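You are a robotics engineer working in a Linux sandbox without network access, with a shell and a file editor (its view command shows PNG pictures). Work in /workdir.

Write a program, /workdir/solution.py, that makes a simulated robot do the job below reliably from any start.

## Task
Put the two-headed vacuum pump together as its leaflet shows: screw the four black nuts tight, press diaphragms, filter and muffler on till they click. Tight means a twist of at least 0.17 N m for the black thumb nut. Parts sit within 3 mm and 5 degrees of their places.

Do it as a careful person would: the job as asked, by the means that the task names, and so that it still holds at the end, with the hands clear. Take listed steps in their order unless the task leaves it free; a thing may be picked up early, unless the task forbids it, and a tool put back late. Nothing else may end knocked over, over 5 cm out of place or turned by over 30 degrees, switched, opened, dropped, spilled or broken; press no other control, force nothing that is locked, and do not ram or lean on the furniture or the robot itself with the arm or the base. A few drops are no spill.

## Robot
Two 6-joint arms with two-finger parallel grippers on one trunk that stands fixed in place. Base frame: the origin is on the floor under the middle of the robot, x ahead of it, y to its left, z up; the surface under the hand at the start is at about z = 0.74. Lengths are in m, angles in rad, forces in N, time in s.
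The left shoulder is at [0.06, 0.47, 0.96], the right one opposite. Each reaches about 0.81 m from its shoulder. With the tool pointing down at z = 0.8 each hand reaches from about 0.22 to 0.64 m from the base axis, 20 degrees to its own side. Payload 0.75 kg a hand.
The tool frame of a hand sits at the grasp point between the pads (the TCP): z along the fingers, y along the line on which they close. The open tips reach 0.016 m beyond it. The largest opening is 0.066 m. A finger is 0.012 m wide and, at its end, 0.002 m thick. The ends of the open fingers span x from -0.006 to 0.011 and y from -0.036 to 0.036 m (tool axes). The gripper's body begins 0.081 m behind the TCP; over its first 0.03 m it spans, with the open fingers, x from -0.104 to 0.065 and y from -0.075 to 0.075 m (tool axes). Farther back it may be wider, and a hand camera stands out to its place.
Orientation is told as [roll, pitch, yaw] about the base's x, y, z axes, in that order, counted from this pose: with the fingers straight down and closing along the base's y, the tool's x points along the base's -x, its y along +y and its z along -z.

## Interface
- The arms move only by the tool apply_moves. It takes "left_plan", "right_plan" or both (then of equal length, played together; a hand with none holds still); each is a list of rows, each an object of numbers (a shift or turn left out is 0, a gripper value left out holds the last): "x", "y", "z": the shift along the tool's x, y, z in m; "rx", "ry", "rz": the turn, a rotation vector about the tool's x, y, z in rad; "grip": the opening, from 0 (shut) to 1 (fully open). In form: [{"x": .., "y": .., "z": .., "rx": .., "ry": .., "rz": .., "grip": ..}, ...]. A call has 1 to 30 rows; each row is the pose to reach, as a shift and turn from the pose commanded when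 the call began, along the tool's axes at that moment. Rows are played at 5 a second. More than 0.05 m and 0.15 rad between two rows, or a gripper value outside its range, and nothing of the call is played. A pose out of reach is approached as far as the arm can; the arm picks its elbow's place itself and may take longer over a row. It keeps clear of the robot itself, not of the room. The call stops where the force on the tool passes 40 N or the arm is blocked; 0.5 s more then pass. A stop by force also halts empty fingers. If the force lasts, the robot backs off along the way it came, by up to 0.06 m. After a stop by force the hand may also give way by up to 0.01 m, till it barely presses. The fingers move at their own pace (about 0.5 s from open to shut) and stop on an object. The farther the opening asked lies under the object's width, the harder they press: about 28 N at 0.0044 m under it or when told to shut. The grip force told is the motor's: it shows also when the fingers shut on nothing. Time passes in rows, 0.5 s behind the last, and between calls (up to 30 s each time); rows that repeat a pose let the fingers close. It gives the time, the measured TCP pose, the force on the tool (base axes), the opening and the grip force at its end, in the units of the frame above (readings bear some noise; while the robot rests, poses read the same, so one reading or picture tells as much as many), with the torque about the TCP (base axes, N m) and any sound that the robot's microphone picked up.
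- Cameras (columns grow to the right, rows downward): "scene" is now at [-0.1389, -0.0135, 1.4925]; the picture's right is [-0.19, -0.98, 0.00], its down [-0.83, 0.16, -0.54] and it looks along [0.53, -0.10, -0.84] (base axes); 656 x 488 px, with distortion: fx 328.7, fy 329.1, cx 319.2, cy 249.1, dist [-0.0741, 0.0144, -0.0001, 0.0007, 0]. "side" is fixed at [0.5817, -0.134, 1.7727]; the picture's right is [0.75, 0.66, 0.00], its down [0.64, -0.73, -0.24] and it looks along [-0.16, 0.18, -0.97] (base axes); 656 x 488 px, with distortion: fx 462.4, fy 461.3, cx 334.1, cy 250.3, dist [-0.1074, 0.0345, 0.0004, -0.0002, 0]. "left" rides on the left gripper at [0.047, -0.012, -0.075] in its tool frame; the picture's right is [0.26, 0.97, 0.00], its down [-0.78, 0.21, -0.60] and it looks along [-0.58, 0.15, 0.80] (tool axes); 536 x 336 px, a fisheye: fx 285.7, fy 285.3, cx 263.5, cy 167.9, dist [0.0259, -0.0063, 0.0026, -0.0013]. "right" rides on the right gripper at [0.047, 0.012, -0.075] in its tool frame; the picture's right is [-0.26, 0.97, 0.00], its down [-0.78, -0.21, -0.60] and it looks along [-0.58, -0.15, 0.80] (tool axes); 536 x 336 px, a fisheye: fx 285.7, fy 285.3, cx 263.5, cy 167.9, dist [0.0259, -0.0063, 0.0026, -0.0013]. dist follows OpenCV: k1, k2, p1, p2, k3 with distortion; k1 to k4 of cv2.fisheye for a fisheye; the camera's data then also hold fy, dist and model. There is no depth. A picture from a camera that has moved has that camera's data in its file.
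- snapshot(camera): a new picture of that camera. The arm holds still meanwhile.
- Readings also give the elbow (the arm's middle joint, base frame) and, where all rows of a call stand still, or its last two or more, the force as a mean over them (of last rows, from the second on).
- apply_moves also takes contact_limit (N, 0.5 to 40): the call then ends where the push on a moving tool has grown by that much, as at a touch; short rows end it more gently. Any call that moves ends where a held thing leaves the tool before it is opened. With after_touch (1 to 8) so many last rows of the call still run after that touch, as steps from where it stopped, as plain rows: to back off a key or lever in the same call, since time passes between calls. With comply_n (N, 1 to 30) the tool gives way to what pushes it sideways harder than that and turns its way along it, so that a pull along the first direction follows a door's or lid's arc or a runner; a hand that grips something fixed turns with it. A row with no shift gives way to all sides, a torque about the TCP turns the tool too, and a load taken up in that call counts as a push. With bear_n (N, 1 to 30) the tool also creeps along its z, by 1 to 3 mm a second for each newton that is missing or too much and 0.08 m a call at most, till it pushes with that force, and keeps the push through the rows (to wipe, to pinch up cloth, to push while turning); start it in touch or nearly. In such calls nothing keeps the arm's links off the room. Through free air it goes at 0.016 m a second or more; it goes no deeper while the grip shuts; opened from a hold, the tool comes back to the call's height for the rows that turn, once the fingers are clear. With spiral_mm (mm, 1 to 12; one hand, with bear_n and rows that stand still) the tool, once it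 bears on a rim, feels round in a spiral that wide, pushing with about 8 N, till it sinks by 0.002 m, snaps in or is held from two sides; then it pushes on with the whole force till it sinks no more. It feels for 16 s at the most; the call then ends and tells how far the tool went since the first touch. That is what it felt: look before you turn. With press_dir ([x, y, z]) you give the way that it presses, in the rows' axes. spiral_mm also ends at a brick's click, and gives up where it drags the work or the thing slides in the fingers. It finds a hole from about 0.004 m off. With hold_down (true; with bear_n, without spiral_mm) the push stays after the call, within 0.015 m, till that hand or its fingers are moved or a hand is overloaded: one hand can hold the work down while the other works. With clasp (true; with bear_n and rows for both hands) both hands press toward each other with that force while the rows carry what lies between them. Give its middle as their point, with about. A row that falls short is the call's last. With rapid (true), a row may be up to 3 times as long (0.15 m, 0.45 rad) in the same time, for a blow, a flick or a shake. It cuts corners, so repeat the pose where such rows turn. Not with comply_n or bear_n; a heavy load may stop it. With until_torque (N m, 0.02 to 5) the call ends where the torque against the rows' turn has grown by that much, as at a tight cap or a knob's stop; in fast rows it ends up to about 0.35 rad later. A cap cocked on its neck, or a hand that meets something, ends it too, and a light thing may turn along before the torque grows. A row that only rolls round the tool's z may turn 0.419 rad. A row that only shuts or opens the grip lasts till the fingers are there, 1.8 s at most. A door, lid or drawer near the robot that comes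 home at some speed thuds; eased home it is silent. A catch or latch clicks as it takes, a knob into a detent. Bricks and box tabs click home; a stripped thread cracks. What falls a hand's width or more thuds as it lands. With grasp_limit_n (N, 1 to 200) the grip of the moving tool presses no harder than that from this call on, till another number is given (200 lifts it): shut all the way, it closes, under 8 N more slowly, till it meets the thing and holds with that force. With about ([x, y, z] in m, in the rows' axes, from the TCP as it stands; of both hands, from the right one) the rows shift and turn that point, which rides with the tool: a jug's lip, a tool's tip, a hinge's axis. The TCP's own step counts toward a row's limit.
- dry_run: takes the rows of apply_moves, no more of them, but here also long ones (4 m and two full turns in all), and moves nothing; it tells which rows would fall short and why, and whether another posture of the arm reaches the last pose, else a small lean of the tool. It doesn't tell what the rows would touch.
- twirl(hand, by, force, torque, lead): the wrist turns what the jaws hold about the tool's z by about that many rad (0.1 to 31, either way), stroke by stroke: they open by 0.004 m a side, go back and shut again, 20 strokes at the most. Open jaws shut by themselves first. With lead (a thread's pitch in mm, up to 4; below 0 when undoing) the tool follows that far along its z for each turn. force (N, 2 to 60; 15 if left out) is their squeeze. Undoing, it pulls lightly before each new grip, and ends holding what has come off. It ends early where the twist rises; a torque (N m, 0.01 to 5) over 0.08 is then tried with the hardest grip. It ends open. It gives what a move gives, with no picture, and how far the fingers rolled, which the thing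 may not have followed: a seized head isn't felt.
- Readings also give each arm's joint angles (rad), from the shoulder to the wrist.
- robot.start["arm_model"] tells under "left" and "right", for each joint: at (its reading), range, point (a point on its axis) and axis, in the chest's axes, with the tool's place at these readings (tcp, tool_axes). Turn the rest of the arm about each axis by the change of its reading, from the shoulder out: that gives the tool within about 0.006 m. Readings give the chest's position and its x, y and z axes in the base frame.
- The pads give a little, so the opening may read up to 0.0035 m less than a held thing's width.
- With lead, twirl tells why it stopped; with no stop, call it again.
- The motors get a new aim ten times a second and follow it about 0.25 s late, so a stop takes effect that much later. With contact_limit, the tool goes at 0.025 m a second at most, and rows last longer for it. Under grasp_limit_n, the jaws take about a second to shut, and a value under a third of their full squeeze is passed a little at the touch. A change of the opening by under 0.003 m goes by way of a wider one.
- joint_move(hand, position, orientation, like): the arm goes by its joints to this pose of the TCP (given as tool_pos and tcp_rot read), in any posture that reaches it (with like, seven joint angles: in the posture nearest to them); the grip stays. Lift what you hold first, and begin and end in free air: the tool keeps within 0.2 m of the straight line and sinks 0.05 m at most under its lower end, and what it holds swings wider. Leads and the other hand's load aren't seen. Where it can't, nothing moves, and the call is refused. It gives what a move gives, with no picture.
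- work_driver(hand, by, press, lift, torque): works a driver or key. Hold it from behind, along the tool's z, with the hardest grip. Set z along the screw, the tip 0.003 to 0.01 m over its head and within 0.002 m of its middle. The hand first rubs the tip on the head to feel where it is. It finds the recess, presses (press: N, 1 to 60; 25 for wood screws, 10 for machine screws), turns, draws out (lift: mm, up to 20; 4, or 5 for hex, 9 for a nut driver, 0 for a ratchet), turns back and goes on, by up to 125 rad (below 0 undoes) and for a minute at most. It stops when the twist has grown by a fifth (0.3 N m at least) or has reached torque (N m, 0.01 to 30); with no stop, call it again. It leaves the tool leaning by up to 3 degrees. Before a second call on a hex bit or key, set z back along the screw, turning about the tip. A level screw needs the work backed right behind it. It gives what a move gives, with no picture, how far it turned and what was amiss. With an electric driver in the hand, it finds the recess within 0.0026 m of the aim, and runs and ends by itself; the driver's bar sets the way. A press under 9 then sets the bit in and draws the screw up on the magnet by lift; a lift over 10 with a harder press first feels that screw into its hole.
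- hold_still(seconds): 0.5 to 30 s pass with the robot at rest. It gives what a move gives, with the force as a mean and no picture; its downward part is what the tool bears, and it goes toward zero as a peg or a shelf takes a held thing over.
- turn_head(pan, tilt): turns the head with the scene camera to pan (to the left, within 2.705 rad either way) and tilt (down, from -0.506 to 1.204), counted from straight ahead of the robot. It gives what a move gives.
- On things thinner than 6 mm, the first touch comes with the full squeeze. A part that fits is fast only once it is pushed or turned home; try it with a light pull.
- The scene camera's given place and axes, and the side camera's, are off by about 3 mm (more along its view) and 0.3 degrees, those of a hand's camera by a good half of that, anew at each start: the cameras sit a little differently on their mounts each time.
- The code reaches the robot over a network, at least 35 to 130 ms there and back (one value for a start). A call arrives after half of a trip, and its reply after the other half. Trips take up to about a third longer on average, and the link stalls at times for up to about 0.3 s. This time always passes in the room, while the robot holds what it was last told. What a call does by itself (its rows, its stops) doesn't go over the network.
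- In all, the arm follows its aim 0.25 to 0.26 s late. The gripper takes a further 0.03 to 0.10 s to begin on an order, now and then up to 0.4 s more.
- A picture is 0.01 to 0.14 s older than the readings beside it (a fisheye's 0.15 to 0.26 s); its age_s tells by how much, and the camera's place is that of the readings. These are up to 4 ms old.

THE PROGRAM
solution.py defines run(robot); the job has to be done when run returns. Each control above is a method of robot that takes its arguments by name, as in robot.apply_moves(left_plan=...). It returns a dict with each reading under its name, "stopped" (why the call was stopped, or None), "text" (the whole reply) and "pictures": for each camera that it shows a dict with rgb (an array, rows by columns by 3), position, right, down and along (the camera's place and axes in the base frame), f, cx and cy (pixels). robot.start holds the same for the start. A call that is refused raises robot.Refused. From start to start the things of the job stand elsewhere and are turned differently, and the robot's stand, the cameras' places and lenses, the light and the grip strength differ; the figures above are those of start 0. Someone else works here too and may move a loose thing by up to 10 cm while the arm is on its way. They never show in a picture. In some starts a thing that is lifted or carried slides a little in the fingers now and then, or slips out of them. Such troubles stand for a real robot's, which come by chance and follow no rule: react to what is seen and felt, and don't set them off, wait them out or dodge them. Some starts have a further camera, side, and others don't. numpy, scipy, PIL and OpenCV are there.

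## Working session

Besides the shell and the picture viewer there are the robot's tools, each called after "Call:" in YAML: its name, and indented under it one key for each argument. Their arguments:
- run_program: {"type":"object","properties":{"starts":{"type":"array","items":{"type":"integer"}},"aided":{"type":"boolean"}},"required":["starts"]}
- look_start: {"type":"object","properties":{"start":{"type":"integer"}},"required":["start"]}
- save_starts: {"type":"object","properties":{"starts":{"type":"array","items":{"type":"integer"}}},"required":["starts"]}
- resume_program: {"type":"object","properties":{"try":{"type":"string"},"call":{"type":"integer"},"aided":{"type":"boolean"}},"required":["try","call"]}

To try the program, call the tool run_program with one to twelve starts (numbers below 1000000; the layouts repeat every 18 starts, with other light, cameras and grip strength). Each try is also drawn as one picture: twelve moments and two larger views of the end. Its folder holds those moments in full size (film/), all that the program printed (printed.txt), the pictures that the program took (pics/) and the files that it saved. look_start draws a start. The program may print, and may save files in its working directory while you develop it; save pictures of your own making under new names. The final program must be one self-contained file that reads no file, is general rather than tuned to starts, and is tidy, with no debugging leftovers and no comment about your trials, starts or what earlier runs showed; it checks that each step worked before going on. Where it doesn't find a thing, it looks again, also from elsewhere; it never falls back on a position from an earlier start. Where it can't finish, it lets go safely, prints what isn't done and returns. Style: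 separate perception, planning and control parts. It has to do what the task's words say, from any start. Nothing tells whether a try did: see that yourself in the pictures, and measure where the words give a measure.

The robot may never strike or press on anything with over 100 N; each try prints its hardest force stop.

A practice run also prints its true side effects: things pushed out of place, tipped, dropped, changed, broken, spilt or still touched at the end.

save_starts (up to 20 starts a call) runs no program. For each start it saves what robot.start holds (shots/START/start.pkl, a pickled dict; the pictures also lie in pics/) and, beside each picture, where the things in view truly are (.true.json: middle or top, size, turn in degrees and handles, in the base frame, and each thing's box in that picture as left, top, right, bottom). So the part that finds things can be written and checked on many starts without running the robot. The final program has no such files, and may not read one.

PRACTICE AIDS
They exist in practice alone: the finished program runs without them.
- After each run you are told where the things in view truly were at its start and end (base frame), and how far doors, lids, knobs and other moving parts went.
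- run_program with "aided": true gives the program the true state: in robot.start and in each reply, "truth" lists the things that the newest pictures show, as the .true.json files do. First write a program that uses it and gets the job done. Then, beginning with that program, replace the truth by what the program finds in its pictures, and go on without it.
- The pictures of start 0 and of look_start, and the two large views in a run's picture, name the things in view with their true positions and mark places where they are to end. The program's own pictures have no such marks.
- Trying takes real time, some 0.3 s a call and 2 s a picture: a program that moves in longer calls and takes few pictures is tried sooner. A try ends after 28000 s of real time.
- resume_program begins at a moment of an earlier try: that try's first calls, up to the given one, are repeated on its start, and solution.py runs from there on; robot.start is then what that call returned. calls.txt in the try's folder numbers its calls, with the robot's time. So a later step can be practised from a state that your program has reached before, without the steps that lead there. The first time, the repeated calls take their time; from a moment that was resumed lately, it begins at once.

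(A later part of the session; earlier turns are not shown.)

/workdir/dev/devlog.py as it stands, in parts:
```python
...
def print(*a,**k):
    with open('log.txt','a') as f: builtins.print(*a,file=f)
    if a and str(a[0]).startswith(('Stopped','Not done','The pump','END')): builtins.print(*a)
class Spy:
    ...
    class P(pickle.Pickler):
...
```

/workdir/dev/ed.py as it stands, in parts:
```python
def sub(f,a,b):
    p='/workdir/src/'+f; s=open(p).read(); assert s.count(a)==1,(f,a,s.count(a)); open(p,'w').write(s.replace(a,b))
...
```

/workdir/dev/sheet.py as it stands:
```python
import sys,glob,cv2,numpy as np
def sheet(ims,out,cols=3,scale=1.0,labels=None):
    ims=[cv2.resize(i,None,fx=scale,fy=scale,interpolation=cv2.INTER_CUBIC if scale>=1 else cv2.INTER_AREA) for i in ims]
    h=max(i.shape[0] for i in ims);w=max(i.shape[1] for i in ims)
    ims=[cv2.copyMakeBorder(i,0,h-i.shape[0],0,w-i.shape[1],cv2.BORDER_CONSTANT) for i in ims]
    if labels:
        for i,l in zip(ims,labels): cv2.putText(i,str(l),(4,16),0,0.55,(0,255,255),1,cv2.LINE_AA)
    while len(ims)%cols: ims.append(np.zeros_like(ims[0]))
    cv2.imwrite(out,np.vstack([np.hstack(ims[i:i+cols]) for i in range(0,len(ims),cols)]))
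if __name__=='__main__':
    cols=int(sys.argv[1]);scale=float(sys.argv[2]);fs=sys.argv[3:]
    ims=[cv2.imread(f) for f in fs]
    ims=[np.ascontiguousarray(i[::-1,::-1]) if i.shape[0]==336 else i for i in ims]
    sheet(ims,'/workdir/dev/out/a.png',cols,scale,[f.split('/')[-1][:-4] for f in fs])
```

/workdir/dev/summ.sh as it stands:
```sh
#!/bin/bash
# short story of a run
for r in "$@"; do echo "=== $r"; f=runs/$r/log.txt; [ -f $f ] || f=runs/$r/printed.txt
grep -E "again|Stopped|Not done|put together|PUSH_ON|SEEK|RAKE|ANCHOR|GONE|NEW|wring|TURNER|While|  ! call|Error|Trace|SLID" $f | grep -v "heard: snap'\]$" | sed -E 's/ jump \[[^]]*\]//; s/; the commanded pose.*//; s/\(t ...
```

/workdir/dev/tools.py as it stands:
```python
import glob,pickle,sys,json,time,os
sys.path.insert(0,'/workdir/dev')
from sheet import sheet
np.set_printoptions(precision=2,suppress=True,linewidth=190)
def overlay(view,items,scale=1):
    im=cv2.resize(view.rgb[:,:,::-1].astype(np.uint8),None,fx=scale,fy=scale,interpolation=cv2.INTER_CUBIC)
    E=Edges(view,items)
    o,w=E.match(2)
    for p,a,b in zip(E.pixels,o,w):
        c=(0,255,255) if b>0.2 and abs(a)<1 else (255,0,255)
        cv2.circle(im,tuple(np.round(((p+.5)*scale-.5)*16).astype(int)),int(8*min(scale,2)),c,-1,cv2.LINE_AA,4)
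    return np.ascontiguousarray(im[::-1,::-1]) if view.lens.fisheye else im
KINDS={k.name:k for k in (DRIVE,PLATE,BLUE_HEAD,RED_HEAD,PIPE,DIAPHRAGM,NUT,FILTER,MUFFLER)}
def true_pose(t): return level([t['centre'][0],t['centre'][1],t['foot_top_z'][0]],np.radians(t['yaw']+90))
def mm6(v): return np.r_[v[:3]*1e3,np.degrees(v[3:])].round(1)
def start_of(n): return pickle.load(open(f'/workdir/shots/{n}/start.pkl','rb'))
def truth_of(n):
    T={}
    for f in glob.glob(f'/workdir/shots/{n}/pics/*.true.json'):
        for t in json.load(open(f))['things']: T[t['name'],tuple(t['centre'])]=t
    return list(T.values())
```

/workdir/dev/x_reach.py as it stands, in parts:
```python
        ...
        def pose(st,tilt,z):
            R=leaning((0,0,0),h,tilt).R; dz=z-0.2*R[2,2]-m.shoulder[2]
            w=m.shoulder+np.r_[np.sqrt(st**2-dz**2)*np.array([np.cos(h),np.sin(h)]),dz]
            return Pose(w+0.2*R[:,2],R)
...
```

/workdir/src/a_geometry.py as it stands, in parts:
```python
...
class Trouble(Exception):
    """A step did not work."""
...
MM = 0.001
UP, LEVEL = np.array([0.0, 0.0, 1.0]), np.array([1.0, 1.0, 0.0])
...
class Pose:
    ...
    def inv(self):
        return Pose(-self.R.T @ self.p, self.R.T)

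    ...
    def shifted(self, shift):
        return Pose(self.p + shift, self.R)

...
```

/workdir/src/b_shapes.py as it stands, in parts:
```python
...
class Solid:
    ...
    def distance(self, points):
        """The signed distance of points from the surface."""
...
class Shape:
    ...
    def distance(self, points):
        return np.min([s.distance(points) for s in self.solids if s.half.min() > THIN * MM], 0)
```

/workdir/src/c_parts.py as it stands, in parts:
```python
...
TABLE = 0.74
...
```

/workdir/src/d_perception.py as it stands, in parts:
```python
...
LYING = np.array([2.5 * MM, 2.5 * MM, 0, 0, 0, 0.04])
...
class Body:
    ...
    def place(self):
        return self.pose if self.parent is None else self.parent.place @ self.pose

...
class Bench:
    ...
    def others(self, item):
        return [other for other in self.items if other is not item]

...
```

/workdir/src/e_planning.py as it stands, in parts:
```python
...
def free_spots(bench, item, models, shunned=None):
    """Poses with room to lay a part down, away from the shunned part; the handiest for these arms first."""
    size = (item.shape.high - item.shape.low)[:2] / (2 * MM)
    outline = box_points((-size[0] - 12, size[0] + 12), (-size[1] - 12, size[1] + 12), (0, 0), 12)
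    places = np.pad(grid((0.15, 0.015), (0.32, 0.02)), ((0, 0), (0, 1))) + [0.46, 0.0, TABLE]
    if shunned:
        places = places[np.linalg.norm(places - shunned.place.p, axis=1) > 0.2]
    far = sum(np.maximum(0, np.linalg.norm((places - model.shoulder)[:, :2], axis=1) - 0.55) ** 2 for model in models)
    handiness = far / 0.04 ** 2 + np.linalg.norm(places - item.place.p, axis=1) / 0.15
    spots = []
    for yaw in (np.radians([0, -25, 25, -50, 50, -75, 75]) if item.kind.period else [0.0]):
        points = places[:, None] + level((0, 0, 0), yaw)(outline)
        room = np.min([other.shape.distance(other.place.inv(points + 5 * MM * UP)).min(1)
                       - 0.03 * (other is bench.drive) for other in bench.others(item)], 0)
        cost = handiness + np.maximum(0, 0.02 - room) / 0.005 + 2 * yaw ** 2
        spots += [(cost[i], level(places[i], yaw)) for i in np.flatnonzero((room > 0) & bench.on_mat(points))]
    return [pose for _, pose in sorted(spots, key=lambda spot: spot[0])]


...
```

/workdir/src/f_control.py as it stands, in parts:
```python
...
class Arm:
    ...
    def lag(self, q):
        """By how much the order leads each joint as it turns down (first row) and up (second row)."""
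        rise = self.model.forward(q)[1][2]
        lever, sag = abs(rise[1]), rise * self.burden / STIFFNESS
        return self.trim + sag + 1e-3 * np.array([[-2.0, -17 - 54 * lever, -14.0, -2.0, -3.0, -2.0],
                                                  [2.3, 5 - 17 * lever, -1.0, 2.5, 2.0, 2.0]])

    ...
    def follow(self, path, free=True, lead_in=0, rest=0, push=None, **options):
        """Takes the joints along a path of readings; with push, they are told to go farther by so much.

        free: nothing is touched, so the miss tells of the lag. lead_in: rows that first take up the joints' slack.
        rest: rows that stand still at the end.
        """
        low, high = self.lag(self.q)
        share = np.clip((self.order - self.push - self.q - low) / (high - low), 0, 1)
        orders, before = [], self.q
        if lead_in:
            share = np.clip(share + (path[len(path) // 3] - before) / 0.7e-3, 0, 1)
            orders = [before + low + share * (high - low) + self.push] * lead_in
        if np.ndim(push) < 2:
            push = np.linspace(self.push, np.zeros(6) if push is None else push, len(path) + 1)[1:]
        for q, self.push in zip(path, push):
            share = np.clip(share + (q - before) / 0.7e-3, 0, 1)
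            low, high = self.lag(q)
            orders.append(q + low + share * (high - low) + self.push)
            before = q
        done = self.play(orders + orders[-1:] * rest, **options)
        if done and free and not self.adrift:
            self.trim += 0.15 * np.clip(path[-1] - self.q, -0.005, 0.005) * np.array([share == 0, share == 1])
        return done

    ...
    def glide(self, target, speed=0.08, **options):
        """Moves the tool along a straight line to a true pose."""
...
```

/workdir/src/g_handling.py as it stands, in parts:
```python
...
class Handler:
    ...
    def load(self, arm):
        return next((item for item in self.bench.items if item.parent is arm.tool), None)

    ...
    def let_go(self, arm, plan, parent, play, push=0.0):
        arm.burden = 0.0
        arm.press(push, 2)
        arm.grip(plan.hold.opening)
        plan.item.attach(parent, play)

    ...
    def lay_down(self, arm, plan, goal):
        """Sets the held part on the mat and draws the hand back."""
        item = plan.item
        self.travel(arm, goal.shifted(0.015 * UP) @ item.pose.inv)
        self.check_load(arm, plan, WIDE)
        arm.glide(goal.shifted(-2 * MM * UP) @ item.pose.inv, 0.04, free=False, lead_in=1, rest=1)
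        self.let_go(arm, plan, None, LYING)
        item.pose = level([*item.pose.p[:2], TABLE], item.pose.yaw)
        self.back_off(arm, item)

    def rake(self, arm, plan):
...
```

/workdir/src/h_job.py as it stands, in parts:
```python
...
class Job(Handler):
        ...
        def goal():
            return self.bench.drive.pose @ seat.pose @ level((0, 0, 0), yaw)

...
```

```bash
cd /workdir; W=170 dev/summ.sh 038_start77 038_start72 038_start64 038_start60 038_start68 037_start78 037_start82; ls runs/038_start57 | head -5; ls runs/038_start57/film
```

```text
=== 038_start77
 look v0017 t29.7 l B0.90  | NEW valve plate [542.47 142.35]
PUSH_ON link pipe [ 0.   -0.05  0.  ]
PUSH_ON -> True
PUSH_ON link pipe [0.   0.05 0.  ]
PUSH_ON -> True
 look v0540 t783.5 r B0.73  | GONE inlet filter [ 554.62 -343.34]
inlet filter: the inlet filter is no longer where it was; trying again.
The pump is put together.
=== 038_start72
 look v0013 t21.3 r B0.75  | NEW pump diaphragm [669.33 -93.58]
   ! call 62 t=92.9 stopped in row 5 (left hand): the force on the tool passed its limit at 40 N 
   ! call 63 t=94.2 stopped in row 4 (left hand): the force on the tool passed its limit at 40 N 
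   ! call 64 t=95.6 stopped in row 5 (left hand): the force on the tool passed its limit at 40 N 
  ANCHOR c70 l adriftTrue miss [-8.2 -2.8 -2.3] st0.360
PUSH_ON link pipe [ 0.   -0.05  0.  ]
PUSH_ON -> True
PUSH_ON link pipe [0.   0.05 0.  ]
PUSH_ON -> True
The pump is put together.
=== 038_start64
 look v0013 t20.9 r B0.80  | NEW pump diaphragm [644.97 -98.95]
   ! call 54 t=80.8 stopped in row 4 (left hand): the force on the tool passed its limit at 40 N 
   ! call 55 t=82.0 stopped in row 4 (left hand): the force on the tool passed its limit at 40 N 
   ! call 56 t=83.3 stopped in row 4 (left hand): the force on the tool passed its limit at 40 N 
  ANCHOR c62 l adriftTrue miss [-5.8 -1.4 -6.1] st0.366
The pump is put together.
=== 038_start60
 look v0011 t16.7 r B0.81  | NEW valve plate [ 585.45 -194.51]
 look v0013 t20.6 r B0.77  | NEW pump diaphragm [ 673.42 -188.57]
 look v0472 t636.1 r B0.68 driv165:0.6 | GONE exhaust muffler [371.41  -1.83]
exhaust muffler: the exhaust muffler is no longer where it was; trying again.
 look v0475 t638.7 r B0.75 head43:0.7 | NEW exhaust muffler [328.05  73.57]
The pump is put together.
=== 038_start68
 look v0013 t20.6 r B0.77  | NEW pump diaphragm [ 633.07 -125.12]
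The pump is put together.
=== 037_start78
 look v0132 t174.8 l B0.77  | GONE red pump head [513.4  237.58]
red head: the red pump head is no longer where it was; trying again.
The pump is put together.
=== 037_start82
 look v0013 t20.2 r B0.78  | NEW pump diaphragm [649.52 -92.47]
   ! call 61 t=89.5 stopped in row 4 (left hand): the force on the tool passed its limit at 40 N 
   ! call 62 t=90.7 stopped in row 4 (left hand): the force on the tool passed its limit at 40 N 
   ! call 63 t=92.0 stopped in row 4 (left hand): the force on the tool passed its limit at 40 N 
  ANCHOR c69 l adriftTrue miss [-5.1  1.3 -6.7] st0.369
   ! call 112 t=164.2 stopped in row 5 (right hand): the held thing left the tool
right valve plate: the valve plate slipped out of the fingers; trying again.
  ANCHOR c116 r adriftTrue miss [-0.9  0.2 -7.9] st0.360
   ! call 161 t=220.1 stopped in row 4 (left hand): the held thing left the tool
left valve plate: the valve plate slipped out of the fingers; trying again.
  ANCHOR c166 l adriftTrue miss [-0.   0.3 -5.7] st0.368
The pump is put together.
calls.txt
ck0020.pkl
ck0050.pkl
ck0075.pkl
ck0102.pkl
00_0s.png
01_35s.png
02_57s.png
03_102s.png
04_147s.png
05_188s.png
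06_259s.png
07_321s.png
08_389s.png
09_474s.png
10_503s.png
11_532s.png
```

```bash
cd /workdir; ls runs/038_start57 | grep -E "^v02[0-3]" | tr '\n' ' '; python3 dev/sheet.py 2 1 runs/038_start57/v0213.jpg runs/038_start57/v0217.jpg runs/038_start57/v0222.jpg runs/038_start57/v0227.jpg; sed -n 100,119p runs/038_start57/log.txt | cut -c1-250
```

```text
v0201.jpg v0204.jpg v0206.jpg v0209.jpg v0213.jpg v0217.jpg v0222.jpg v0227.jpg v0230.jpg v0233.jpg v0236.jpg v0239.jpg  look v0187 t257.2 r B0.77 jump [ 0.2  0.2 -0.   0.1  0.  -0. ] plat36:0.6 head292:0.9 | grip [ 5.  -0.2 18.5] at [-227.8  -17.5   14.2    0.2    0.2   -0.2] TRUE [-228.  -18.   14.] yaw 0 tilt 0 h25
 look v0191 t263.0 r B0.81 jump [ 0.4  0.2  0.2 -0.1 -0.3  0.1] driv115:0.6 head291:0.8 | grip [ 5.1 -0.3 18.5] at [  0.1 -70.9 119.6   0.1  -0.2  -0. ] TRUE [  0. -71. 119.] yaw 0 tilt 0 h25
 look v0193 t264.7 r B0.72 jump [-0.3 -0.3  0.  -0.1 -0.   0. ] driv104:0.6 head291:0.7 | grip [ 5.1 -0.3 18.5] at [ -1.3 -71.3 102.1  -0.2   0.4  -0.2] TRUE [ -1. -71. 102.] yaw 0 tilt 0 h25
    settle c194 True [ -0.6 -70.6 102.2] F [-10. -10.  -0.]
    press c196 3 [ -1.4 -71.6  90.8] F [-4. -6.  2.]
    press c198 1.5 [ -0.1 -70.5  76.1] F [15. 13. 10.]
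 look v0201 t274.2 r B0.86 jump [ 0.4  0.  -0.5  0.   0.   0. ] head224:0.9 | grip  at [ -0.  -70.   76.3  -0.    0.1  -0.3] TRUE [  0. -70.  76.] yaw 0 tilt 0 h25
== CHECKPOINT 201 t274.2 cpu28 wall488 secure red head
== CHECKPOINT 201 t274.2 cpu32 wall492 blue head: blue pump head from [ 508. -326.] R cost 13 tilt 8 hold 0 to [355. -20. 740.]
 look v0204 t282.7 r B0.75 jump [ 0.3 -0.4 -0.4 -0.   0.1 -0. ] 
    PLACE head 234 0.93 0.76 0.98 1.00
 look v0206 t284.2 r B0.75 jump [ 0.3  0.  -0.9 -0.  -0.1 -0. ] 
    PLACE head 296 0.89 0.79 0.98 1.00
 look v0209 t286.4 r B0.75 jump [-0.2 -0.1 -0.3 -0.1  0.1 -0. ] 
    PLACE head 328 0.85 0.82 0.98 1.00
 look v0213 t289.8 r B0.75 jump [ 0.1  0.1 -0.   0.   0.   0. ] head289:0.8 | grip [ 6.7 -0.3 20.5] at [ -29.7 -301.1   15.5   -0.     0.1  -12.8] 
 look v0217 t297.0 r B0.73 jump [-0.1  0.3  0.5  0.1 -0.2  0.1] plat29:0.6 head289:0.8 | grip [ 6.6 -0.3 20.4] at [-181.     7.    21.8    0.8   -1.5   25. ] TRUE [-181.    7.   20.] yaw 25 tilt 2 h29
    press c219 0.0 [-177.8   11.7   13.8] F [ -9. -13.   4.]
 look v0222 t303.0 r B0.84 jump [ 0.  -0.1  0.1  0.   0.1 -0.1] head187:0.2 pipe154:0.1
== CHECKPOINT 222 t303.0 cpu34 wall543 blue head: blue pump head from [359. -12.] L cost 6 tilt 28 hold 0 to [537.  46. 816.]
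```

View /workdir/dev/out/a.png

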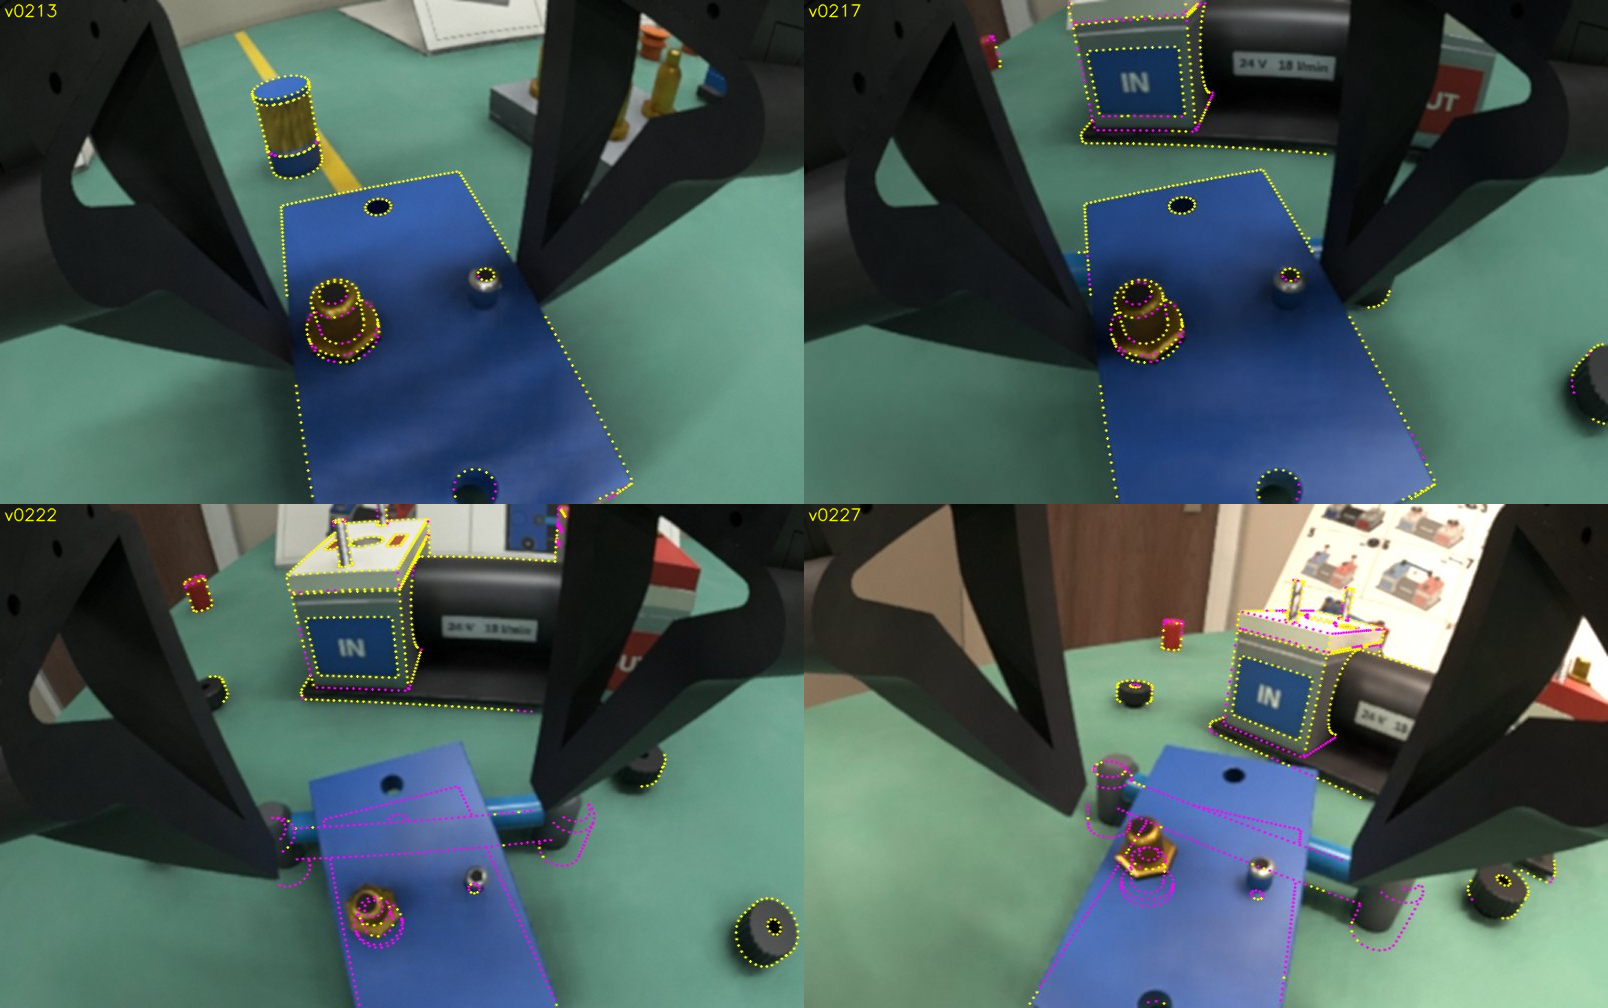

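```bash
cd /workdir; cp -r src src_old7; ls runs/038_start77 | grep -v -E "^(v0|ck0)"; cat dev/ed.py; cat runs/038_start77/printed.txt | tail -30 | cut -c1-300; cat dev/build.py
```

```text
calls.txt
film
film.png
lag.pkl
log.txt
pics
printed.txt
solution.py
def sub(f,a,b):
    p='/workdir/src/'+f; s=open(p).read(); assert s.count(a)==1,(f,a,s.count(a)); open(p,'w').write(s.replace(a,b))
def cut(f,a,b,new):
    """replace from the start of a up to (not including) b"""
    p='/workdir/src/'+f; s=open(p).read(); assert s.count(a)==1,(f,a,s.count(a)); i=s.index(a); j=s.index(b,i+1) if b else len(s); open(p,'w').write(s[:i]+new+s[j:])
The pump is put together.
END calls 659 t 950.4 cpu 126.067528193
import sys,glob
src=''.join(open(f).read() for f in sorted(glob.glob('/workdir/src/*.py')))
if len(sys.argv)>1:
    src+='\n\n'+open('/workdir/dev/tools.py').read()+''.join(open('/workdir/dev/'+f).read() for f in sys.argv[1:])
open('/workdir/solution.py','w').write(src)
compile(src,'solution.py','exec')
```

```bash
cd /workdir; cat > dev/t12.py <<'E'
import pickle,glob,sys,numpy as np
np.set_printoptions(precision=1,suppress=True,linewidth=200)
def recs(f):
    R=[]
    with open(f,'rb') as h:
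        while True:
            try: R.append(pickle.load(h))
            except EOFError: break
    return R
if __name__=='__main__':
  for f in sorted(glob.glob('runs/03[78]*/lag.pkl')):
    R=recs(f)
    for side in('left','right'):
        S=[r for r in R if r['side']==side and 'q' in r and r['free'] and r['done'] and not r['adrift']]
        if not S: continue
        miss=np.array([(r['J']@(r['end']-r['q']))[:3] for r in S])*1e3
        dq=np.array([r['end']-r['q'] for r in S])*1e3
        for c in('glide','settle'):
            m=np.array([r['caller']==c for r in S])
            if m.any(): print(f[5:17],side[0],c,m.sum(),'rms xyz',np.sqrt((miss[m]**2).mean(0)),'mean',miss[m].mean(0),'dq rms',np.sqrt((dq[m]**2).mean(0)),'mean',dq[m].mean(0))
        print('    anchors',sum('anchor' in r for r in R if r['side']==side),'trim end',(S[-1]['trim']*1e3).tolist().__repr__()[:0],S[-1]['trim'][0]*1e3,S[-1]['trim'][1]*1e3)
E
python3 dev/t12.py
```

```text
037_start78/ l glide 39 rms xyz [0.8 0.7 1.2] mean [0.2 0.1 0.2] dq rms [1.4 3.  5.  2.7 4.5 3.6] mean [-0.3 -0.1 -0.3  0.6  0.1 -0.9]
037_start78/ l settle 19 rms xyz [0.7 0.5 1.3] mean [ 0.3 -0.2  0.5] dq rms [1.1 1.9 3.2 1.7 4.  2.6] mean [-0.2 -0.5 -0.4 -0.6 -1.3  0.9]
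    anchors 1 trim end  [-1.1 -2.  -0.5  0.5 -1.9 -0.4] [-0.7  1.2 -1.  -0.  -0.4 -0.4]
037_start78/ r glide 54 rms xyz [0.7 0.7 1. ] mean [0.  0.2 0.2] dq rms [1.3 3.4 6.4 5.4 5.  6. ] mean [ 0.2 -0.  -0.5  0.7 -0.1 -0.2]
037_start78/ r settle 28 rms xyz [0.6 0.4 1.2] mean [-0.  -0.   0.3] dq rms [1.  2.8 2.9 4.8 3.3 4.8] mean [-0.2 -0.6  0.   0.9  1.1  0.6]
    anchors 1 trim end  [-0.2 -1.5  2.1  2.6 -2.1 -1.6] [ 0.6 -1.6  0.7  1.   1.2  1.5]
037_start82/ l glide 47 rms xyz [1.2 1.  1.4] mean [ 0.3 -0.1  0.3] dq rms [1.7 3.6 7.1 3.2 5.8 4.3] mean [-0.6 -0.  -0.8  0.3 -0.1 -0.9]
037_start82/ l settle 33 rms xyz [0.7 0.9 1.6] mean [-0.2 -0.2  0.5] dq rms [1.5 2.3 6.2 3.  5.7 3.8] mean [ 0.5 -0.5 -0.8  0.2  1.6 -0.5]
    anchors 3 trim end  [-0.8 -2.6 -1.3  2.5  0.4 -3.3] [-0.7 -0.6 -0.9 -0.7  3.  -1.6]
037_start82/ r glide 52 rms xyz [1.5 1.  2.5] mean [0.8 0.4 1.9] dq rms [1.8 5.4 8.8 5.1 5.7 7. ] mean [-0.4 -1.7 -3.3  0.3  1.4  0. ]
037_start82/ r settle 47 rms xyz [0.9 0.7 1.8] mean [ 0.1 -0.2  0.5] dq rms [1.2 2.5 3.1 3.7 5.2 3.7] mean [-0.2 -0.7 -0.9 -0.3  2.6  0.5]
    anchors 2 trim end  [-2.5 -8.5 -6.8  0.3  5.3  1. ] [-1.4 -6.  -4.1 -0.5 11.1  0.6]
038_start57/ l glide 33 rms xyz [1.  1.  1.5] mean [ 0.6 -0.4  0.9] dq rms [1.1 4.  8.4 3.1 5.3 3.9] mean [-0.1  0.7 -3.9 -0.8  1.5  0.3]
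038_start57/ l settle 13 rms xyz [0.8 0.4 1. ] mean [ 0.  -0.   0.4] dq rms [0.6 1.4 1.5 2.4 4.1 3.2] mean [ 0.2 -0.5  0.1 -0.3  0.1  0.6]
    anchors 1 trim end  [-0.5 -0.5 -3.5 -2.4  3.3  0.9] [ 0.1  1.5 -2.2 -1.4  2.1 -0.9]
038_start57/ r glide 22 rms xyz [0.8 0.8 1.8] mean [0.2 0.1 0.3] dq rms [1.5 3.4 4.4 3.  4.9 4.1] mean [ 0.1 -0.2 -0.2  0.4 -1.2 -0.2]
038_start57/ r settle 8 rms xyz [0.4 0.5 1.1] mean [ 0.  -0.   0.2] dq rms [0.7 2.1 1.  1.1 1.5 4.8] mean [-0.1 -0.6  0.4  0.1 -0.5 -1.3]
    anchors 1 trim end  [-0.6 -0.6 -0.4  1.2 -3.1 -1.4] [-0.1 -2.6  1.   0.2 -0.6 -1. ]
038_start60/ l glide 40 rms xyz [0.7 1.  1.4] mean [-0.   0.2  0.1] dq rms [1.3 3.5 5.3 4.2 4.5 5.4] mean [ 0.1 -0.4  1.1 -0.7 -0.2  0.3]
038_start60/ l settle 37 rms xyz [0.8 0.7 1.5] mean [ 0.1 -0.1  0.7] dq rms [1.1 2.9 4.2 3.  5.2 3.8] mean [-0.  -1.5  0.9  0.4 -0.8 -0.5]
    anchors 1 trim end  [-0.1 -5.7  2.8 -0.1 -3.4 -0.7] [ 0.5 -2.5  1.4 -0.7 -0.1  0.3]
038_start60/ r glide 55 rms xyz [0.8 0.6 1.2] mean [0.1 0.  0.4] dq rms [1.1 3.3 5.3 4.1 5.3 3.9] mean [-0.1 -0.5  0.1 -0.3 -0.3 -0.1]
038_start60/ r settle 29 rms xyz [0.6 0.6 1.1] mean [-0.1 -0.1  0.1] dq rms [1.1 3.1 5.9 4.1 5.7 3.7] mean [-0.2  0.5 -1.6 -0.1  2.3  0.6]
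    anchors 1 trim end  [-0.4 -0.1  0.3 -0.8 -0.8 -2.3] [-0.8 -0.3 -2.9  1.7  2.8  3.1]
038_start64/ l glide 44 rms xyz [0.9 0.8 1.4] mean [-0.2  0.  -0.1] dq rms [1.2 3.8 7.4 3.  6.5 3.8] mean [-0.  -0.4  1.   0.6 -0.4 -0.9]
038_start64/ l settle 33 rms xyz [0.7 0.7 1.3] mean [ 0.2 -0.1  0.7] dq rms [0.7 2.3 2.7 3.1 4.9 4.1] mean [ 0.1 -1.4  0.7 -0.7 -1.1  1.1]
    anchors 2 trim end  [-0.6 -4.8  3.   0.2 -6.3 -0.3] [ 0.4 -5.   0.4  0.6 -0.1  0.7]
038_start64/ r glide 53 rms xyz [1.  0.8 1.8] mean [0.5 0.2 1. ] dq rms [1.2 3.6 6.2 5.  5.2 4.7] mean [-0.1 -1.4 -0.4  0.1  0.1  0.4]
038_start64/ r settle 35 rms xyz [0.8 0.7 1.5] mean [-0.  -0.1  0.5] dq rms [0.9 2.5 4.6 4.  3.7 3.8] mean [-0.1 -1.4  1.3  0.3  0.1  0.6]
    anchors 1 trim end  [-0.8 -6.5 -0.7  0.8 -1.1  1.6] [-0.8 -6.1  0.1 -0.9  1.7  1. ]
038_start68/ l glide 42 rms xyz [1.1 0.9 1.2] mean [ 0.3 -0.3  0.5] dq rms [1.2 2.8 6.6 4.5 4.4 4.3] mean [ 0.1  0.4 -1.9 -0.6  0.2  0.6]
038_start68/ l settle 20 rms xyz [0.6 0.6 1.5] mean [ 0.1 -0.1 -0.1] dq rms [1.2 4.7 6.1 4.  6.1 3.9] mean [-0.1  0.7 -1.3 -0.4  1.1 -0. ]
    anchors 1 trim end  [ 0.2  0.7 -1.8 -2.2  0.   1.5] [-0.1  0.9 -1.6 -0.4  0.2 -0.3]
038_start68/ r glide 54 rms xyz [0.9 1.  1.2] mean [0.3 0.3 0.2] dq rms [ 1.6  5.4 10.3  3.5  7.2  4.3] mean [-0.   1.4 -3.3 -0.1  1.6  0.5]
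038_start68/ r settle 29 rms xyz [0.5 0.6 1.5] mean [-0.2 -0.2  0. ] dq rms [0.7 2.9 3.9 2.4 4.9 3.4] mean [-0.   0.2 -0.7  0.3  1.8  0.3]
    anchors 1 trim end  [-0.5  3.  -4.   0.9  2.   0.8] [-0.3  1.9 -2.  -0.1  5.7  1.2]
038_start72/ l glide 39 rms xyz [0.8 0.8 1.2] mean [ 0.2 -0.2  0.5] dq rms [1.5 3.1 6.  3.6 5.1 4. ] mean [-0.2 -0.8  0.   0.2 -1.1  0.6]
038_start72/ l settle 25 rms xyz [0.8 0.7 0.9] mean [-0.3  0.1 -0. ] dq rms [1.3 1.6 2.4 3.8 3.9 4.5] mean [ 0.3 -0.3  0.2  0.3  2.  -1.8]
    anchors 2 trim end  [ 0.1 -2.9  2.4  0.3  0.   0.9] [ 0.2 -1.6 -3.1 -0.1  3.3 -1. ]
038_start72/ r glide 63 rms xyz [0.9 1.  2. ] mean [-0.1 -0.4  0.7] dq rms [1.5 6.3 9.1 5.7 6.1 6. ] mean [-0.2 -2.9  3.7  0.8 -1.2  0.1]
038_start72/ r settle 51 rms xyz [0.8 0.7 1.2] mean [ 0.2 -0.1  0.3] dq rms [1.  2.  2.1 3.4 5.  3.8] mean [ 0.2 -0.7  0.3 -0.5 -0.7  0.8]
    anchors 1 trim end  [ -0.6 -11.4   7.9  -2.1  -2.9   2.4] [ 0.5 -8.3  8.6  1.2 -3.6  7.3]
038_start77/ l glide 60 rms xyz [0.9 1.  1.4] mean [ 0.2 -0.2  0.4] dq rms [1.7 3.9 6.9 4.3 4.9 4.4] mean [-0.3 -0.2 -0.8  0.4 -0.1 -1. ]
038_start77/ l settle 38 rms xyz [0.8 0.8 0.9] mean [-0.1  0.1  0.1] dq rms [1.  2.  3.2 3.9 5.7 3.9] mean [-0.2 -0.6  0.8  0.3 -0.   0.3]
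    anchors 1 trim end  [-2.7 -1.6  0.   3.  -1.4 -3.4] [-0.9 -0.2 -0.2  2.9  0.7 -0.8]
038_start77/ r glide 58 rms xyz [1.1 0.9 1.6] mean [0.3 0.3 0.3] dq rms [1.6 3.7 6.6 3.  5.7 4.4] mean [ 0.1  0.7 -1.8  0.  -0.1  0.6]
038_start77/ r settle 44 rms xyz [0.9 0.6 1.1] mean [-0.1 -0.1  0.2] dq rms [1.2 2.8 3.8 3.2 5.3 2.7] mean [-0.1 -0.8  1.1 -0.  -0.2 -0.3]
    anchors 1 trim end  [-0.  -1.6 -1.8 -2.2  1.6  0.3] [ 0.2  2.5 -3.5  0.5  1.8  2.9]
```

```bash
cd /workdir; cat > dev/t13.py <<'E'
import glob,numpy as np,itertools,sys
sys.path.insert(0,'dev')
from t12 import recs
np.set_printoptions(precision=2,suppress=True,linewidth=200)
seqs=[]
for f in sorted(glob.glob('runs/0[34]*/lag.pkl')):
    R=recs(f)
    for side in('left','right'):
        S=[]
        for r in R:
            if r['side']!=side: continue
            if 'anchor' in r: S.append(None); continue
            if not(r['free'] and r['done'] and not r['adrift']): continue
            low,high=r['lag']+r['trim']
            share=(r['order']-r['push']-r['end']-low)/(high-low)
            d=np.array([share<0.03,share>0.97])
            S.append((d,r['order']-r['push']-r['q']-r['lag'],r['J'],r['rest'],r['caller'],r['end']-r['q0']))
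        seqs.append(S)
def ev(a,c,clip,reset,full=False):
    E=[];P=[]
    for S in seqs:
        trim=np.zeros((2,6)); com=np.zeros(6)
        for s in S:
            if s is None:
                com*=reset; continue
            d,need,J,rest,caller,step=s
            e=((need-trim-com)*d).sum(0)
            E.append(e); P.append((J@e)[:3])
            e=np.clip(e,-clip,clip)
            trim+=a*e*d; com+=c*e
    E=np.array(E)*1e3;P=np.array(P)*1e3
    return np.sqrt((E**2).mean(0)),np.sqrt((P**2).mean(0)),np.percentile(np.linalg.norm(P,axis=1),[50,90,99])
for a,c,clip,reset in [(0,0,.005,1),(.15,0,.005,1),(.15,0,.01,1),(.05,.1,.005,0),(.05,.1,.01,0),(.05,.2,.01,0),(.05,.2,.01,1),(.02,.15,.02,0),(.05,.3,.01,0),(.1,.15,.01,0),(.1,.15,.005,0),(.1,.25,.005,0)]:
    print(a,c,clip,reset,*ev(a,c,clip,reset))
E
python3 dev/t13.py
```

```text
0 0 0.005 1 [1.4  4.98 6.35 3.91 5.61 4.65] [1.07 0.89 2.45] [1.69 4.51 8.28]
0.15 0 0.005 1 [1.26 3.58 5.85 3.87 5.21 4.33] [0.92 0.83 1.54] [1.4  3.04 5.54]
0.15 0 0.01 1 [1.26 3.53 5.8  3.87 5.21 4.34] [0.92 0.83 1.51] [1.41 2.96 5.36]
0.05 0.1 0.005 0 [1.25 3.51 5.81 3.87 5.19 4.31] [0.9  0.82 1.47] [1.36 2.91 5.54]
0.05 0.1 0.01 0 [1.25 3.47 5.77 3.86 5.18 4.32] [0.9  0.82 1.44] [1.37 2.85 5.35]
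0.05 0.2 0.01 0 [1.26 3.46 5.83 3.88 5.24 4.36] [0.91 0.84 1.44] [1.38 2.93 5.17]
0.05 0.2 0.01 1 [1.26 3.46 5.83 3.88 5.24 4.36] [0.91 0.84 1.45] [1.38 2.93 5.22]
0.02 0.15 0.02 0 [1.26 3.46 5.8  3.85 5.22 4.34] [0.91 0.84 1.46] [1.36 2.84 5.38]
0.05 0.3 0.01 0 [1.27 3.51 5.92 3.91 5.33 4.42] [0.93 0.86 1.47] [1.4  3.01 5.28]
0.1 0.15 0.01 0 [1.26 3.46 5.81 3.88 5.23 4.36] [0.91 0.84 1.44] [1.38 2.9  5.2 ]
0.1 0.15 0.005 0 [1.26 3.48 5.79 3.89 5.2  4.34] [0.9  0.83 1.45] [1.37 2.92 5.32]
0.1 0.25 0.005 0 [1.27 3.5  5.83 3.94 5.26 4.39] [0.92 0.85 1.46] [1.4  3.01 5.2 ]
```

```bash
cd /workdir; for r in runs/03[178]_*; do echo $r $(stat -c %y $r/ck0020.pkl 2>/dev/null| cut -c12-19) $(stat -c %y $r/log.txt | cut -c12-19) $(grep CHECKPOINT $r/log.txt | tail -1 | cut -c1-50); done; grep -B6 -A8 "left the tool" runs/037_start82/log.txt | cut -c1-220
```

```text
runs/031_start54 23:46:47 00:10:39 == CHECKPOINT 669 t1010.7 cpu137 wall1478 secure e
runs/031_start55 00:05:59 == CHECKPOINT 497 t704.4 cpu77 wall1110 secure exh
runs/031_start60 23:48:17 00:03:55 == CHECKPOINT 450 t601.4 cpu63 wall951 secure link
runs/031_start63 23:47:43 00:05:07 == CHECKPOINT 493 t704.3 cpu62 wall1096 secure exh
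runs/031_start64 23:49:21 == CHECKPOINT 47 t67.5 cpu22 wall121 right diaphra
runs/031_start66 00:02:20 == CHECKPOINT 480 t615.0 cpu69 wall981 secure exha
runs/031_start67 00:07:12 == CHECKPOINT 560 t808.3 cpu81 wall1224 secure exh
runs/031_start68 23:46:09
runs/031_start70 00:03:46 == CHECKPOINT 506 t662.3 cpu82 wall1064 secure exh
runs/031_start71 23:47:42 00:05:15 == CHECKPOINT 506 t706.0 cpu105 wall1115 secure ex
runs/037_start78 01:16:45 == CHECKPOINT 471 t632.8 cpu83 wall1027 secure exh
runs/037_start82 01:00:08 01:17:51 == CHECKPOINT 534 t693.4 cpu83 wall1093 secure exh
runs/038_start57 01:21:40 01:35:20 == CHECKPOINT 314 t503.0 cpu125 wall849 blue head:
runs/038_start60 01:22:22 01:40:48 == CHECKPOINT 502 t674.8 cpu74 wall1156 secure exh
runs/038_start64 01:21:47 01:43:27 == CHECKPOINT 529 t763.1 cpu86 wall1354 secure exh
runs/038_start68 01:21:46 01:39:09 == CHECKPOINT 470 t604.8 cpu77 wall1098 secure exh
runs/038_start72 01:21:44 01:43:07 == CHECKPOINT 555 t764.5 cpu87 wall1334 secure exh
runs/038_start77 01:49:40 == CHECKPOINT 657 t945.7 cpu126 wall1686 secure ex
    PLACE plate 226 1.00 0.72 0.98 0.90
 look v0105 t156.1 r B0.69 jump [-0.2 -0.4 -0.1  0.  -0.   0. ] driv50:0.6
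    PLACE plate 290 0.97 0.77 0.99 0.86
 look v0107 t157.4 r B0.59 jump [ 0.  -0.1  1.1  0.  -0.1  0. ] driv50:0.5
    PLACE plate 318 0.95 0.77 1.00 0.83
 look v0111 t161.4 r B0.72 jump [ 0.1 -0.2 -0.4  0.1  0.1  0. ] driv48:0.7 plat298:0.9 | grip [ 5.6 -0.1 17.6] at [ -16.  -172.2   13.3   -0.     0.1    0.5] TRUE [ -16. -169.   13.] yaw 0 tilt 0 h10
   ! call 112 t=164.2 stopped in row 5 (right hand): the held thing left the tool; the commanded pose is now the measured one ['stopped in row 5 (right hand): the held thing left the tool; the commanded pose is now the m
right valve plate: the valve plate slipped out of the fingers; trying again.
 look v0115 t166.9 r B0.90 jump [-0.5  0.3  0.1 -0.1 -0.1  0. ] 
  ANCHOR c116 r adriftTrue miss [-0.9  0.2 -7.9] st0.360
 overlook v0118 [(' drive', 534.0, -17.0), (' plate', 550.0, 150.0), ('p head', 581.0, -316.0), ('p head', 531.0, 242.0), ('k pipe', 435.0, -26.0), ('phragm', 531.0, 54.0), ('filter', 737.0, -260.0), ('uffler', 631.0, 27
== CHECKPOINT 118 t170.7 cpu27 wall217 right valve plate: valve plate from [ 507. -190.] R cost 2 tilt 16 hold 0 to [537. -87. 806.]
 look v0121 t175.5 r B0.71 jump [-0.1 -0.6 -0.3 -0.   0.1  0.2] driv139:0.7
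    PLACE plate 227 1.00 0.76 0.97 0.93
 look v0123 t177.0 r B0.67 jump [-0.1 -0.1 -0.2  0.  -0.1  0.1] driv91:0.6
--
 look v0151 t209.9 l B0.77 jump [-1.6  1.7 -0.6  0.1  0.  -0.1] 
    PLACE plate 228 1.00 0.70 0.98 0.99
 look v0153 t211.5 l B0.63 jump [-0.1  0.7 -0.  -0.1 -0.  -0.1] driv36:0.5
    PLACE plate 310 0.96 0.76 0.99 0.90
 look v0157 t214.7 l B0.64 jump [ 0.1  0.  -0.4  0.  -0.  -0. ] driv33:0.5
    PLACE plate 341 0.96 0.79 1.00 0.54
   ! call 161 t=220.1 stopped in row 4 (left hand): the held thing left the tool; the commanded pose is now the measured one ['stopped in row 4 (left hand): the held thing left the tool; the commanded pose is now the mea
left valve plate: the valve plate slipped out of the fingers; trying again.
 look v0164 t222.8 l B0.86 jump [ 0.2 -0.2  0.3 -0.1 -0.   0.1] 
  ANCHOR c166 l adriftTrue miss [-0.   0.3 -5.7] st0.368
 overlook v0168 [(' drive', 534.0, -17.0), ('p head', 580.0, -317.0), ('p head', 531.0, 242.0), ('k pipe', 435.0, -25.0), ('phragm', 531.0, 53.0), ('filter', 736.0, -261.0), ('uffler', 631.0, 275.0), ('mb nut', 377.0, 94
== CHECKPOINT 168 t228.2 cpu30 wall296 left valve plate: valve plate from [552. 149.] L cost 6 tilt 28 hold 0 to [531.  53. 806.]
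 look v0171 t233.2 l B0.75 jump [-0.4  0.2 -0.2  0.  -0.  -0.1] 
    PLACE plate 233 1.00 0.70 0.98 0.97
 look v0173 t234.8 l B0.63 jump [-0.1  0.5  0.2 -0.   0.  -0. ] driv38:0.5
```

```bash
cd /workdir
cat > /tmp/e.py <<'E'
import sys; sys.path.insert(0,'/workdir/dev')
from ed import *
sub('e_planning.py','''        room = np.min([other.shape.distance(other.place.inv(points + 5 * MM * UP)).min(1)
                       - 0.03 * (other is bench.drive) for other in bench.others(item)], 0)
''','''        room = np.min([other.shape.distance(other.place.inv(points + height * UP)).min(1)
                       - 0.03 * (other is bench.drive) for other in bench.others(item)
                       for height in (5 * MM, other.kind.mark)], 0)
''')
sub('f_control.py','''            self.trim += 0.15 * np.clip(path[-1] - self.q, -0.005, 0.005) * np.array([share == 0, share == 1])
''','''            driven = np.array([share == 0, share == 1])
            self.trim += np.clip(path[-1] - self.q, -0.01, 0.01) * (0.11 * driven.any(0) + 0.05 * driven)
''')
sub('g_handling.py','''        arm.glide(goal.shifted(-2 * MM * UP) @ item.pose.inv, 0.04, free=False, lead_in=1, rest=1)
        self.let_go(arm, plan, None, LYING)
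''','''        arm.glide(goal.shifted(-2 * MM * UP) @ item.pose.inv, 0.04, free=False, lead_in=1, rest=1)
        if goal is not plan.origin and item.place.p[2] > TABLE + 9 * MM:
            raise Trouble(f"something lies where the {item.kind.name} was to go")
        self.let_go(arm, plan, None, LYING)
''')
E
python3 /tmp/e.py; grep -h -B1 -E "press c[0-9]+ 0.0" runs/03[178]*/log.txt | grep "press c" | awk '{print}' | sed -E 's/.*\[([^]]*)\] F.*/\1/' | awk '{print $3}' | sort -n | tr '\n' ' '; cat dev/t11.py
```

```text
-1.6 -1.1 -1. -0.9 -0.7 -0.7 -0.6 -0.6 -0.6 -0.5 -0.4 -0.4 -0.2 -0.2 -0.2 -0.1 -0.1 -0.1 0. 0. 0. 0. 0. 0. 0. 0. 0.1 0.1 0.1 0.2 0.2 0.3 0.3 0.3 0.4 0.4 0.4 0.4 0.5 0.5 0.6 0.6 0.6 0.6 0.6 0.7 0.7 0.7 0.8 0.8 0.8 0.8 0.9 0.9 0.9 0.9 1. 1. 1. 1.1 1.1 1.1 1.1 1.2 1.2 1.2 1.3 1.4 1.4 1.4 1.4 1.4 1.5 1.5 1.6 1.6 1.6 1.6 1.8 1.9 2. 13.8 # offline: whole job's plans and routes for each layout
exec(open('/workdir/dev/sim.py').read())
from multiprocessing import Pool
def route(b,m,a,c,opening,load):
    calls=[0]; P=m.passage
    def counted(*x): calls[0]+=1; calls.append(P(*x)); return calls[-1]
    m.passage=counted; way=plan_route(m,a,c,opening,load,b.others(load)); del m.passage
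    bad='' if calls[-1] else '!UNSOLVED'
    if calls[0]>=(15 if load else 12): bad+='!TOP'
    for p,q in ((a,way[0]),(way[1],c)):
        for s in np.linspace(0,1,5):
            r=m.solve(p.moved(s*p.step_to(q)))
            if r is None or r[4]<.25: bad+='!LEG'; break
    return f'{calls[0]}{bad}'
def job(n):
    b,models=bench_of(n); story=[]; t0=time.time(); at={}
    for seat in SEATS:
        place=b.drive.pose(seat.pose.p*[1,3,1])
        for _ in range(8):
            parts=sorted(b.loose([seat.kind]),key=lambda i:np.linalg.norm(i.place.p-place))
            if not parts: story.append('none'); break
            plan=next(filter(None,(plan_fetch(b,i,seat,models) for i in parts)),None)
            if plan is None: return n,story+['FAIL '+seat.name]
            m,it=plan.model,plan.item; home=Pose([0.3,np.sign(m.shoulder[1])*0.34,TABLE+0.26],TOOL_DOWN)
            r1=route(b,m,at.get(m,home),backed_off(it.place@plan.grip,.04),plan.hold.opening,None); r2=''
            if it is not b.drive:
                keep=it.pose; src=(it.place@plan.grip).shifted(.015*UP); it.parent=Body(src); it.pose=plan.grip.inv
                r2=route(b,m,src,plan.goal.shifted((.015 if plan.is_relay else seat.mouth+HOVER)*UP)@plan.grip,plan.hold.width,it); it.parent=None; it.pose=keep
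            at={m:backed_off(plan.goal@plan.grip,.04)}
            tag=f"{it.kind.name.split()[-1][:3]}{'LR'[m is models[1]]}{plan.cost:.0f}"+(f'({r1},{r2})' if '!' in r1+r2 or VERB else '')
            if isinstance(plan,Raking):
                plan.part.pose=plan.part.pose.shifted(plan.pull-.017*unit(plan.pull)); story.append(f'RAKE-{tag}{(plan.part.pose.p[:2]*1e3).round()}')
            elif it is b.drive: b.drive.pose=plan.goal; story.append(f'SHIFT{((plan.goal.p-b.origin.p)[:2]*1e3).round()}')
            elif plan.is_relay: it.pose=plan.goal; story.append('r-'+tag)
            else:
                it.pose=plan.goal; it.attach(b.drive,FITTED)
                if plan.cost>9 or '(' in tag: story.append(tag)
                break
        else: return n,story+['LOOP '+seat.name]
    return n,story+[f'{time.time()-t0:.0f}s']
VERB=0
if __name__=='__main__':
    with Pool(2) as P:
        for n,s in P.imap(job,[int(a) for a in sys.argv[1:]] or range(18)): print(n,*s,flush=True)
```

```bash
cd /workdir; export OMP_NUM_THREADS=1 OPENBLAS_NUM_THREADS=1; time python3 dev/t11.py 2>&1 | cut -c1-220
```

```text
0 SHIFT[-30.  15.] diaR16 r-heaL11 r-heaR11 SHIFT[ 0. 15.] r-pipR17 pipR10 r-filR9 r-mufL10 64s
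1 diaL11 r-plaL23 r-heaL16 r-heaR23 r-pipR15 filR11 r-mufL8 57s
2 r-plaL21 r-heaL13 r-heaR14 pipR11 filR11 r-mufL11 42s
3 diaL11 r-plaL20 r-heaL48 r-heaR37 r-heaR34 filR11 r-mufL7 55s
4 r-plaR18 r-heaL11 r-heaR14 r-pipL15 filR11 r-mufL10 54s
5 r-plaR17 r-plaL14 r-heaL19 heaR10 r-heaR30 r-pipL17 filR11 r-mufL10 63s
6 r-heaL30(7,15!TOP) r-heaR35 heaL26 r-pipR15 filR11 r-mufL11 66s
7 r-heaL11 r-heaR16 heaL10 pipR14 filR14 r-mufL11 56s
8 r-plaL23 r-heaL15 r-heaR29 filR11 r-mufL10 48s
9 diaR18 r-heaL13 r-heaR14 pipR13 filR11 r-mufL11 58s
10 SHIFT[-15.   5.] diaR17 r-heaL14 r-heaR13 r-pipL19 r-mufL8 67s
11 diaL11 r-plaR18 r-plaL24 plaL9 r-heaL11 r-heaR15 pipR10 filR11 r-mufL14 49s
12 r-heaL11 r-heaR15 r-pipR16 filR11 r-mufL9 50s
13 SHIFT[-15.  10.] diaR10 r-plaL19 r-heaL12 r-heaR15 r-pipL21 filR10 r-mufL11 61s
14 diaL10 r-plaL20 r-heaL13 r-heaR22 r-pipR15 filR11 r-mufL12 55s
15 r-heaL11 r-heaR15 r-pipR15 filR11 r-mufL10 51s
16 diaL19 r-plaR18 r-heaL19 r-heaR15 r-pipR19 filR11 r-mufL7 64s
17 diaL14 plaR15 r-heaL12 r-heaR15 r-pipR15 filR11 r-mufL11 62s
real	8m38.885s
user	16m44.728s
sys	0m5.685s
```

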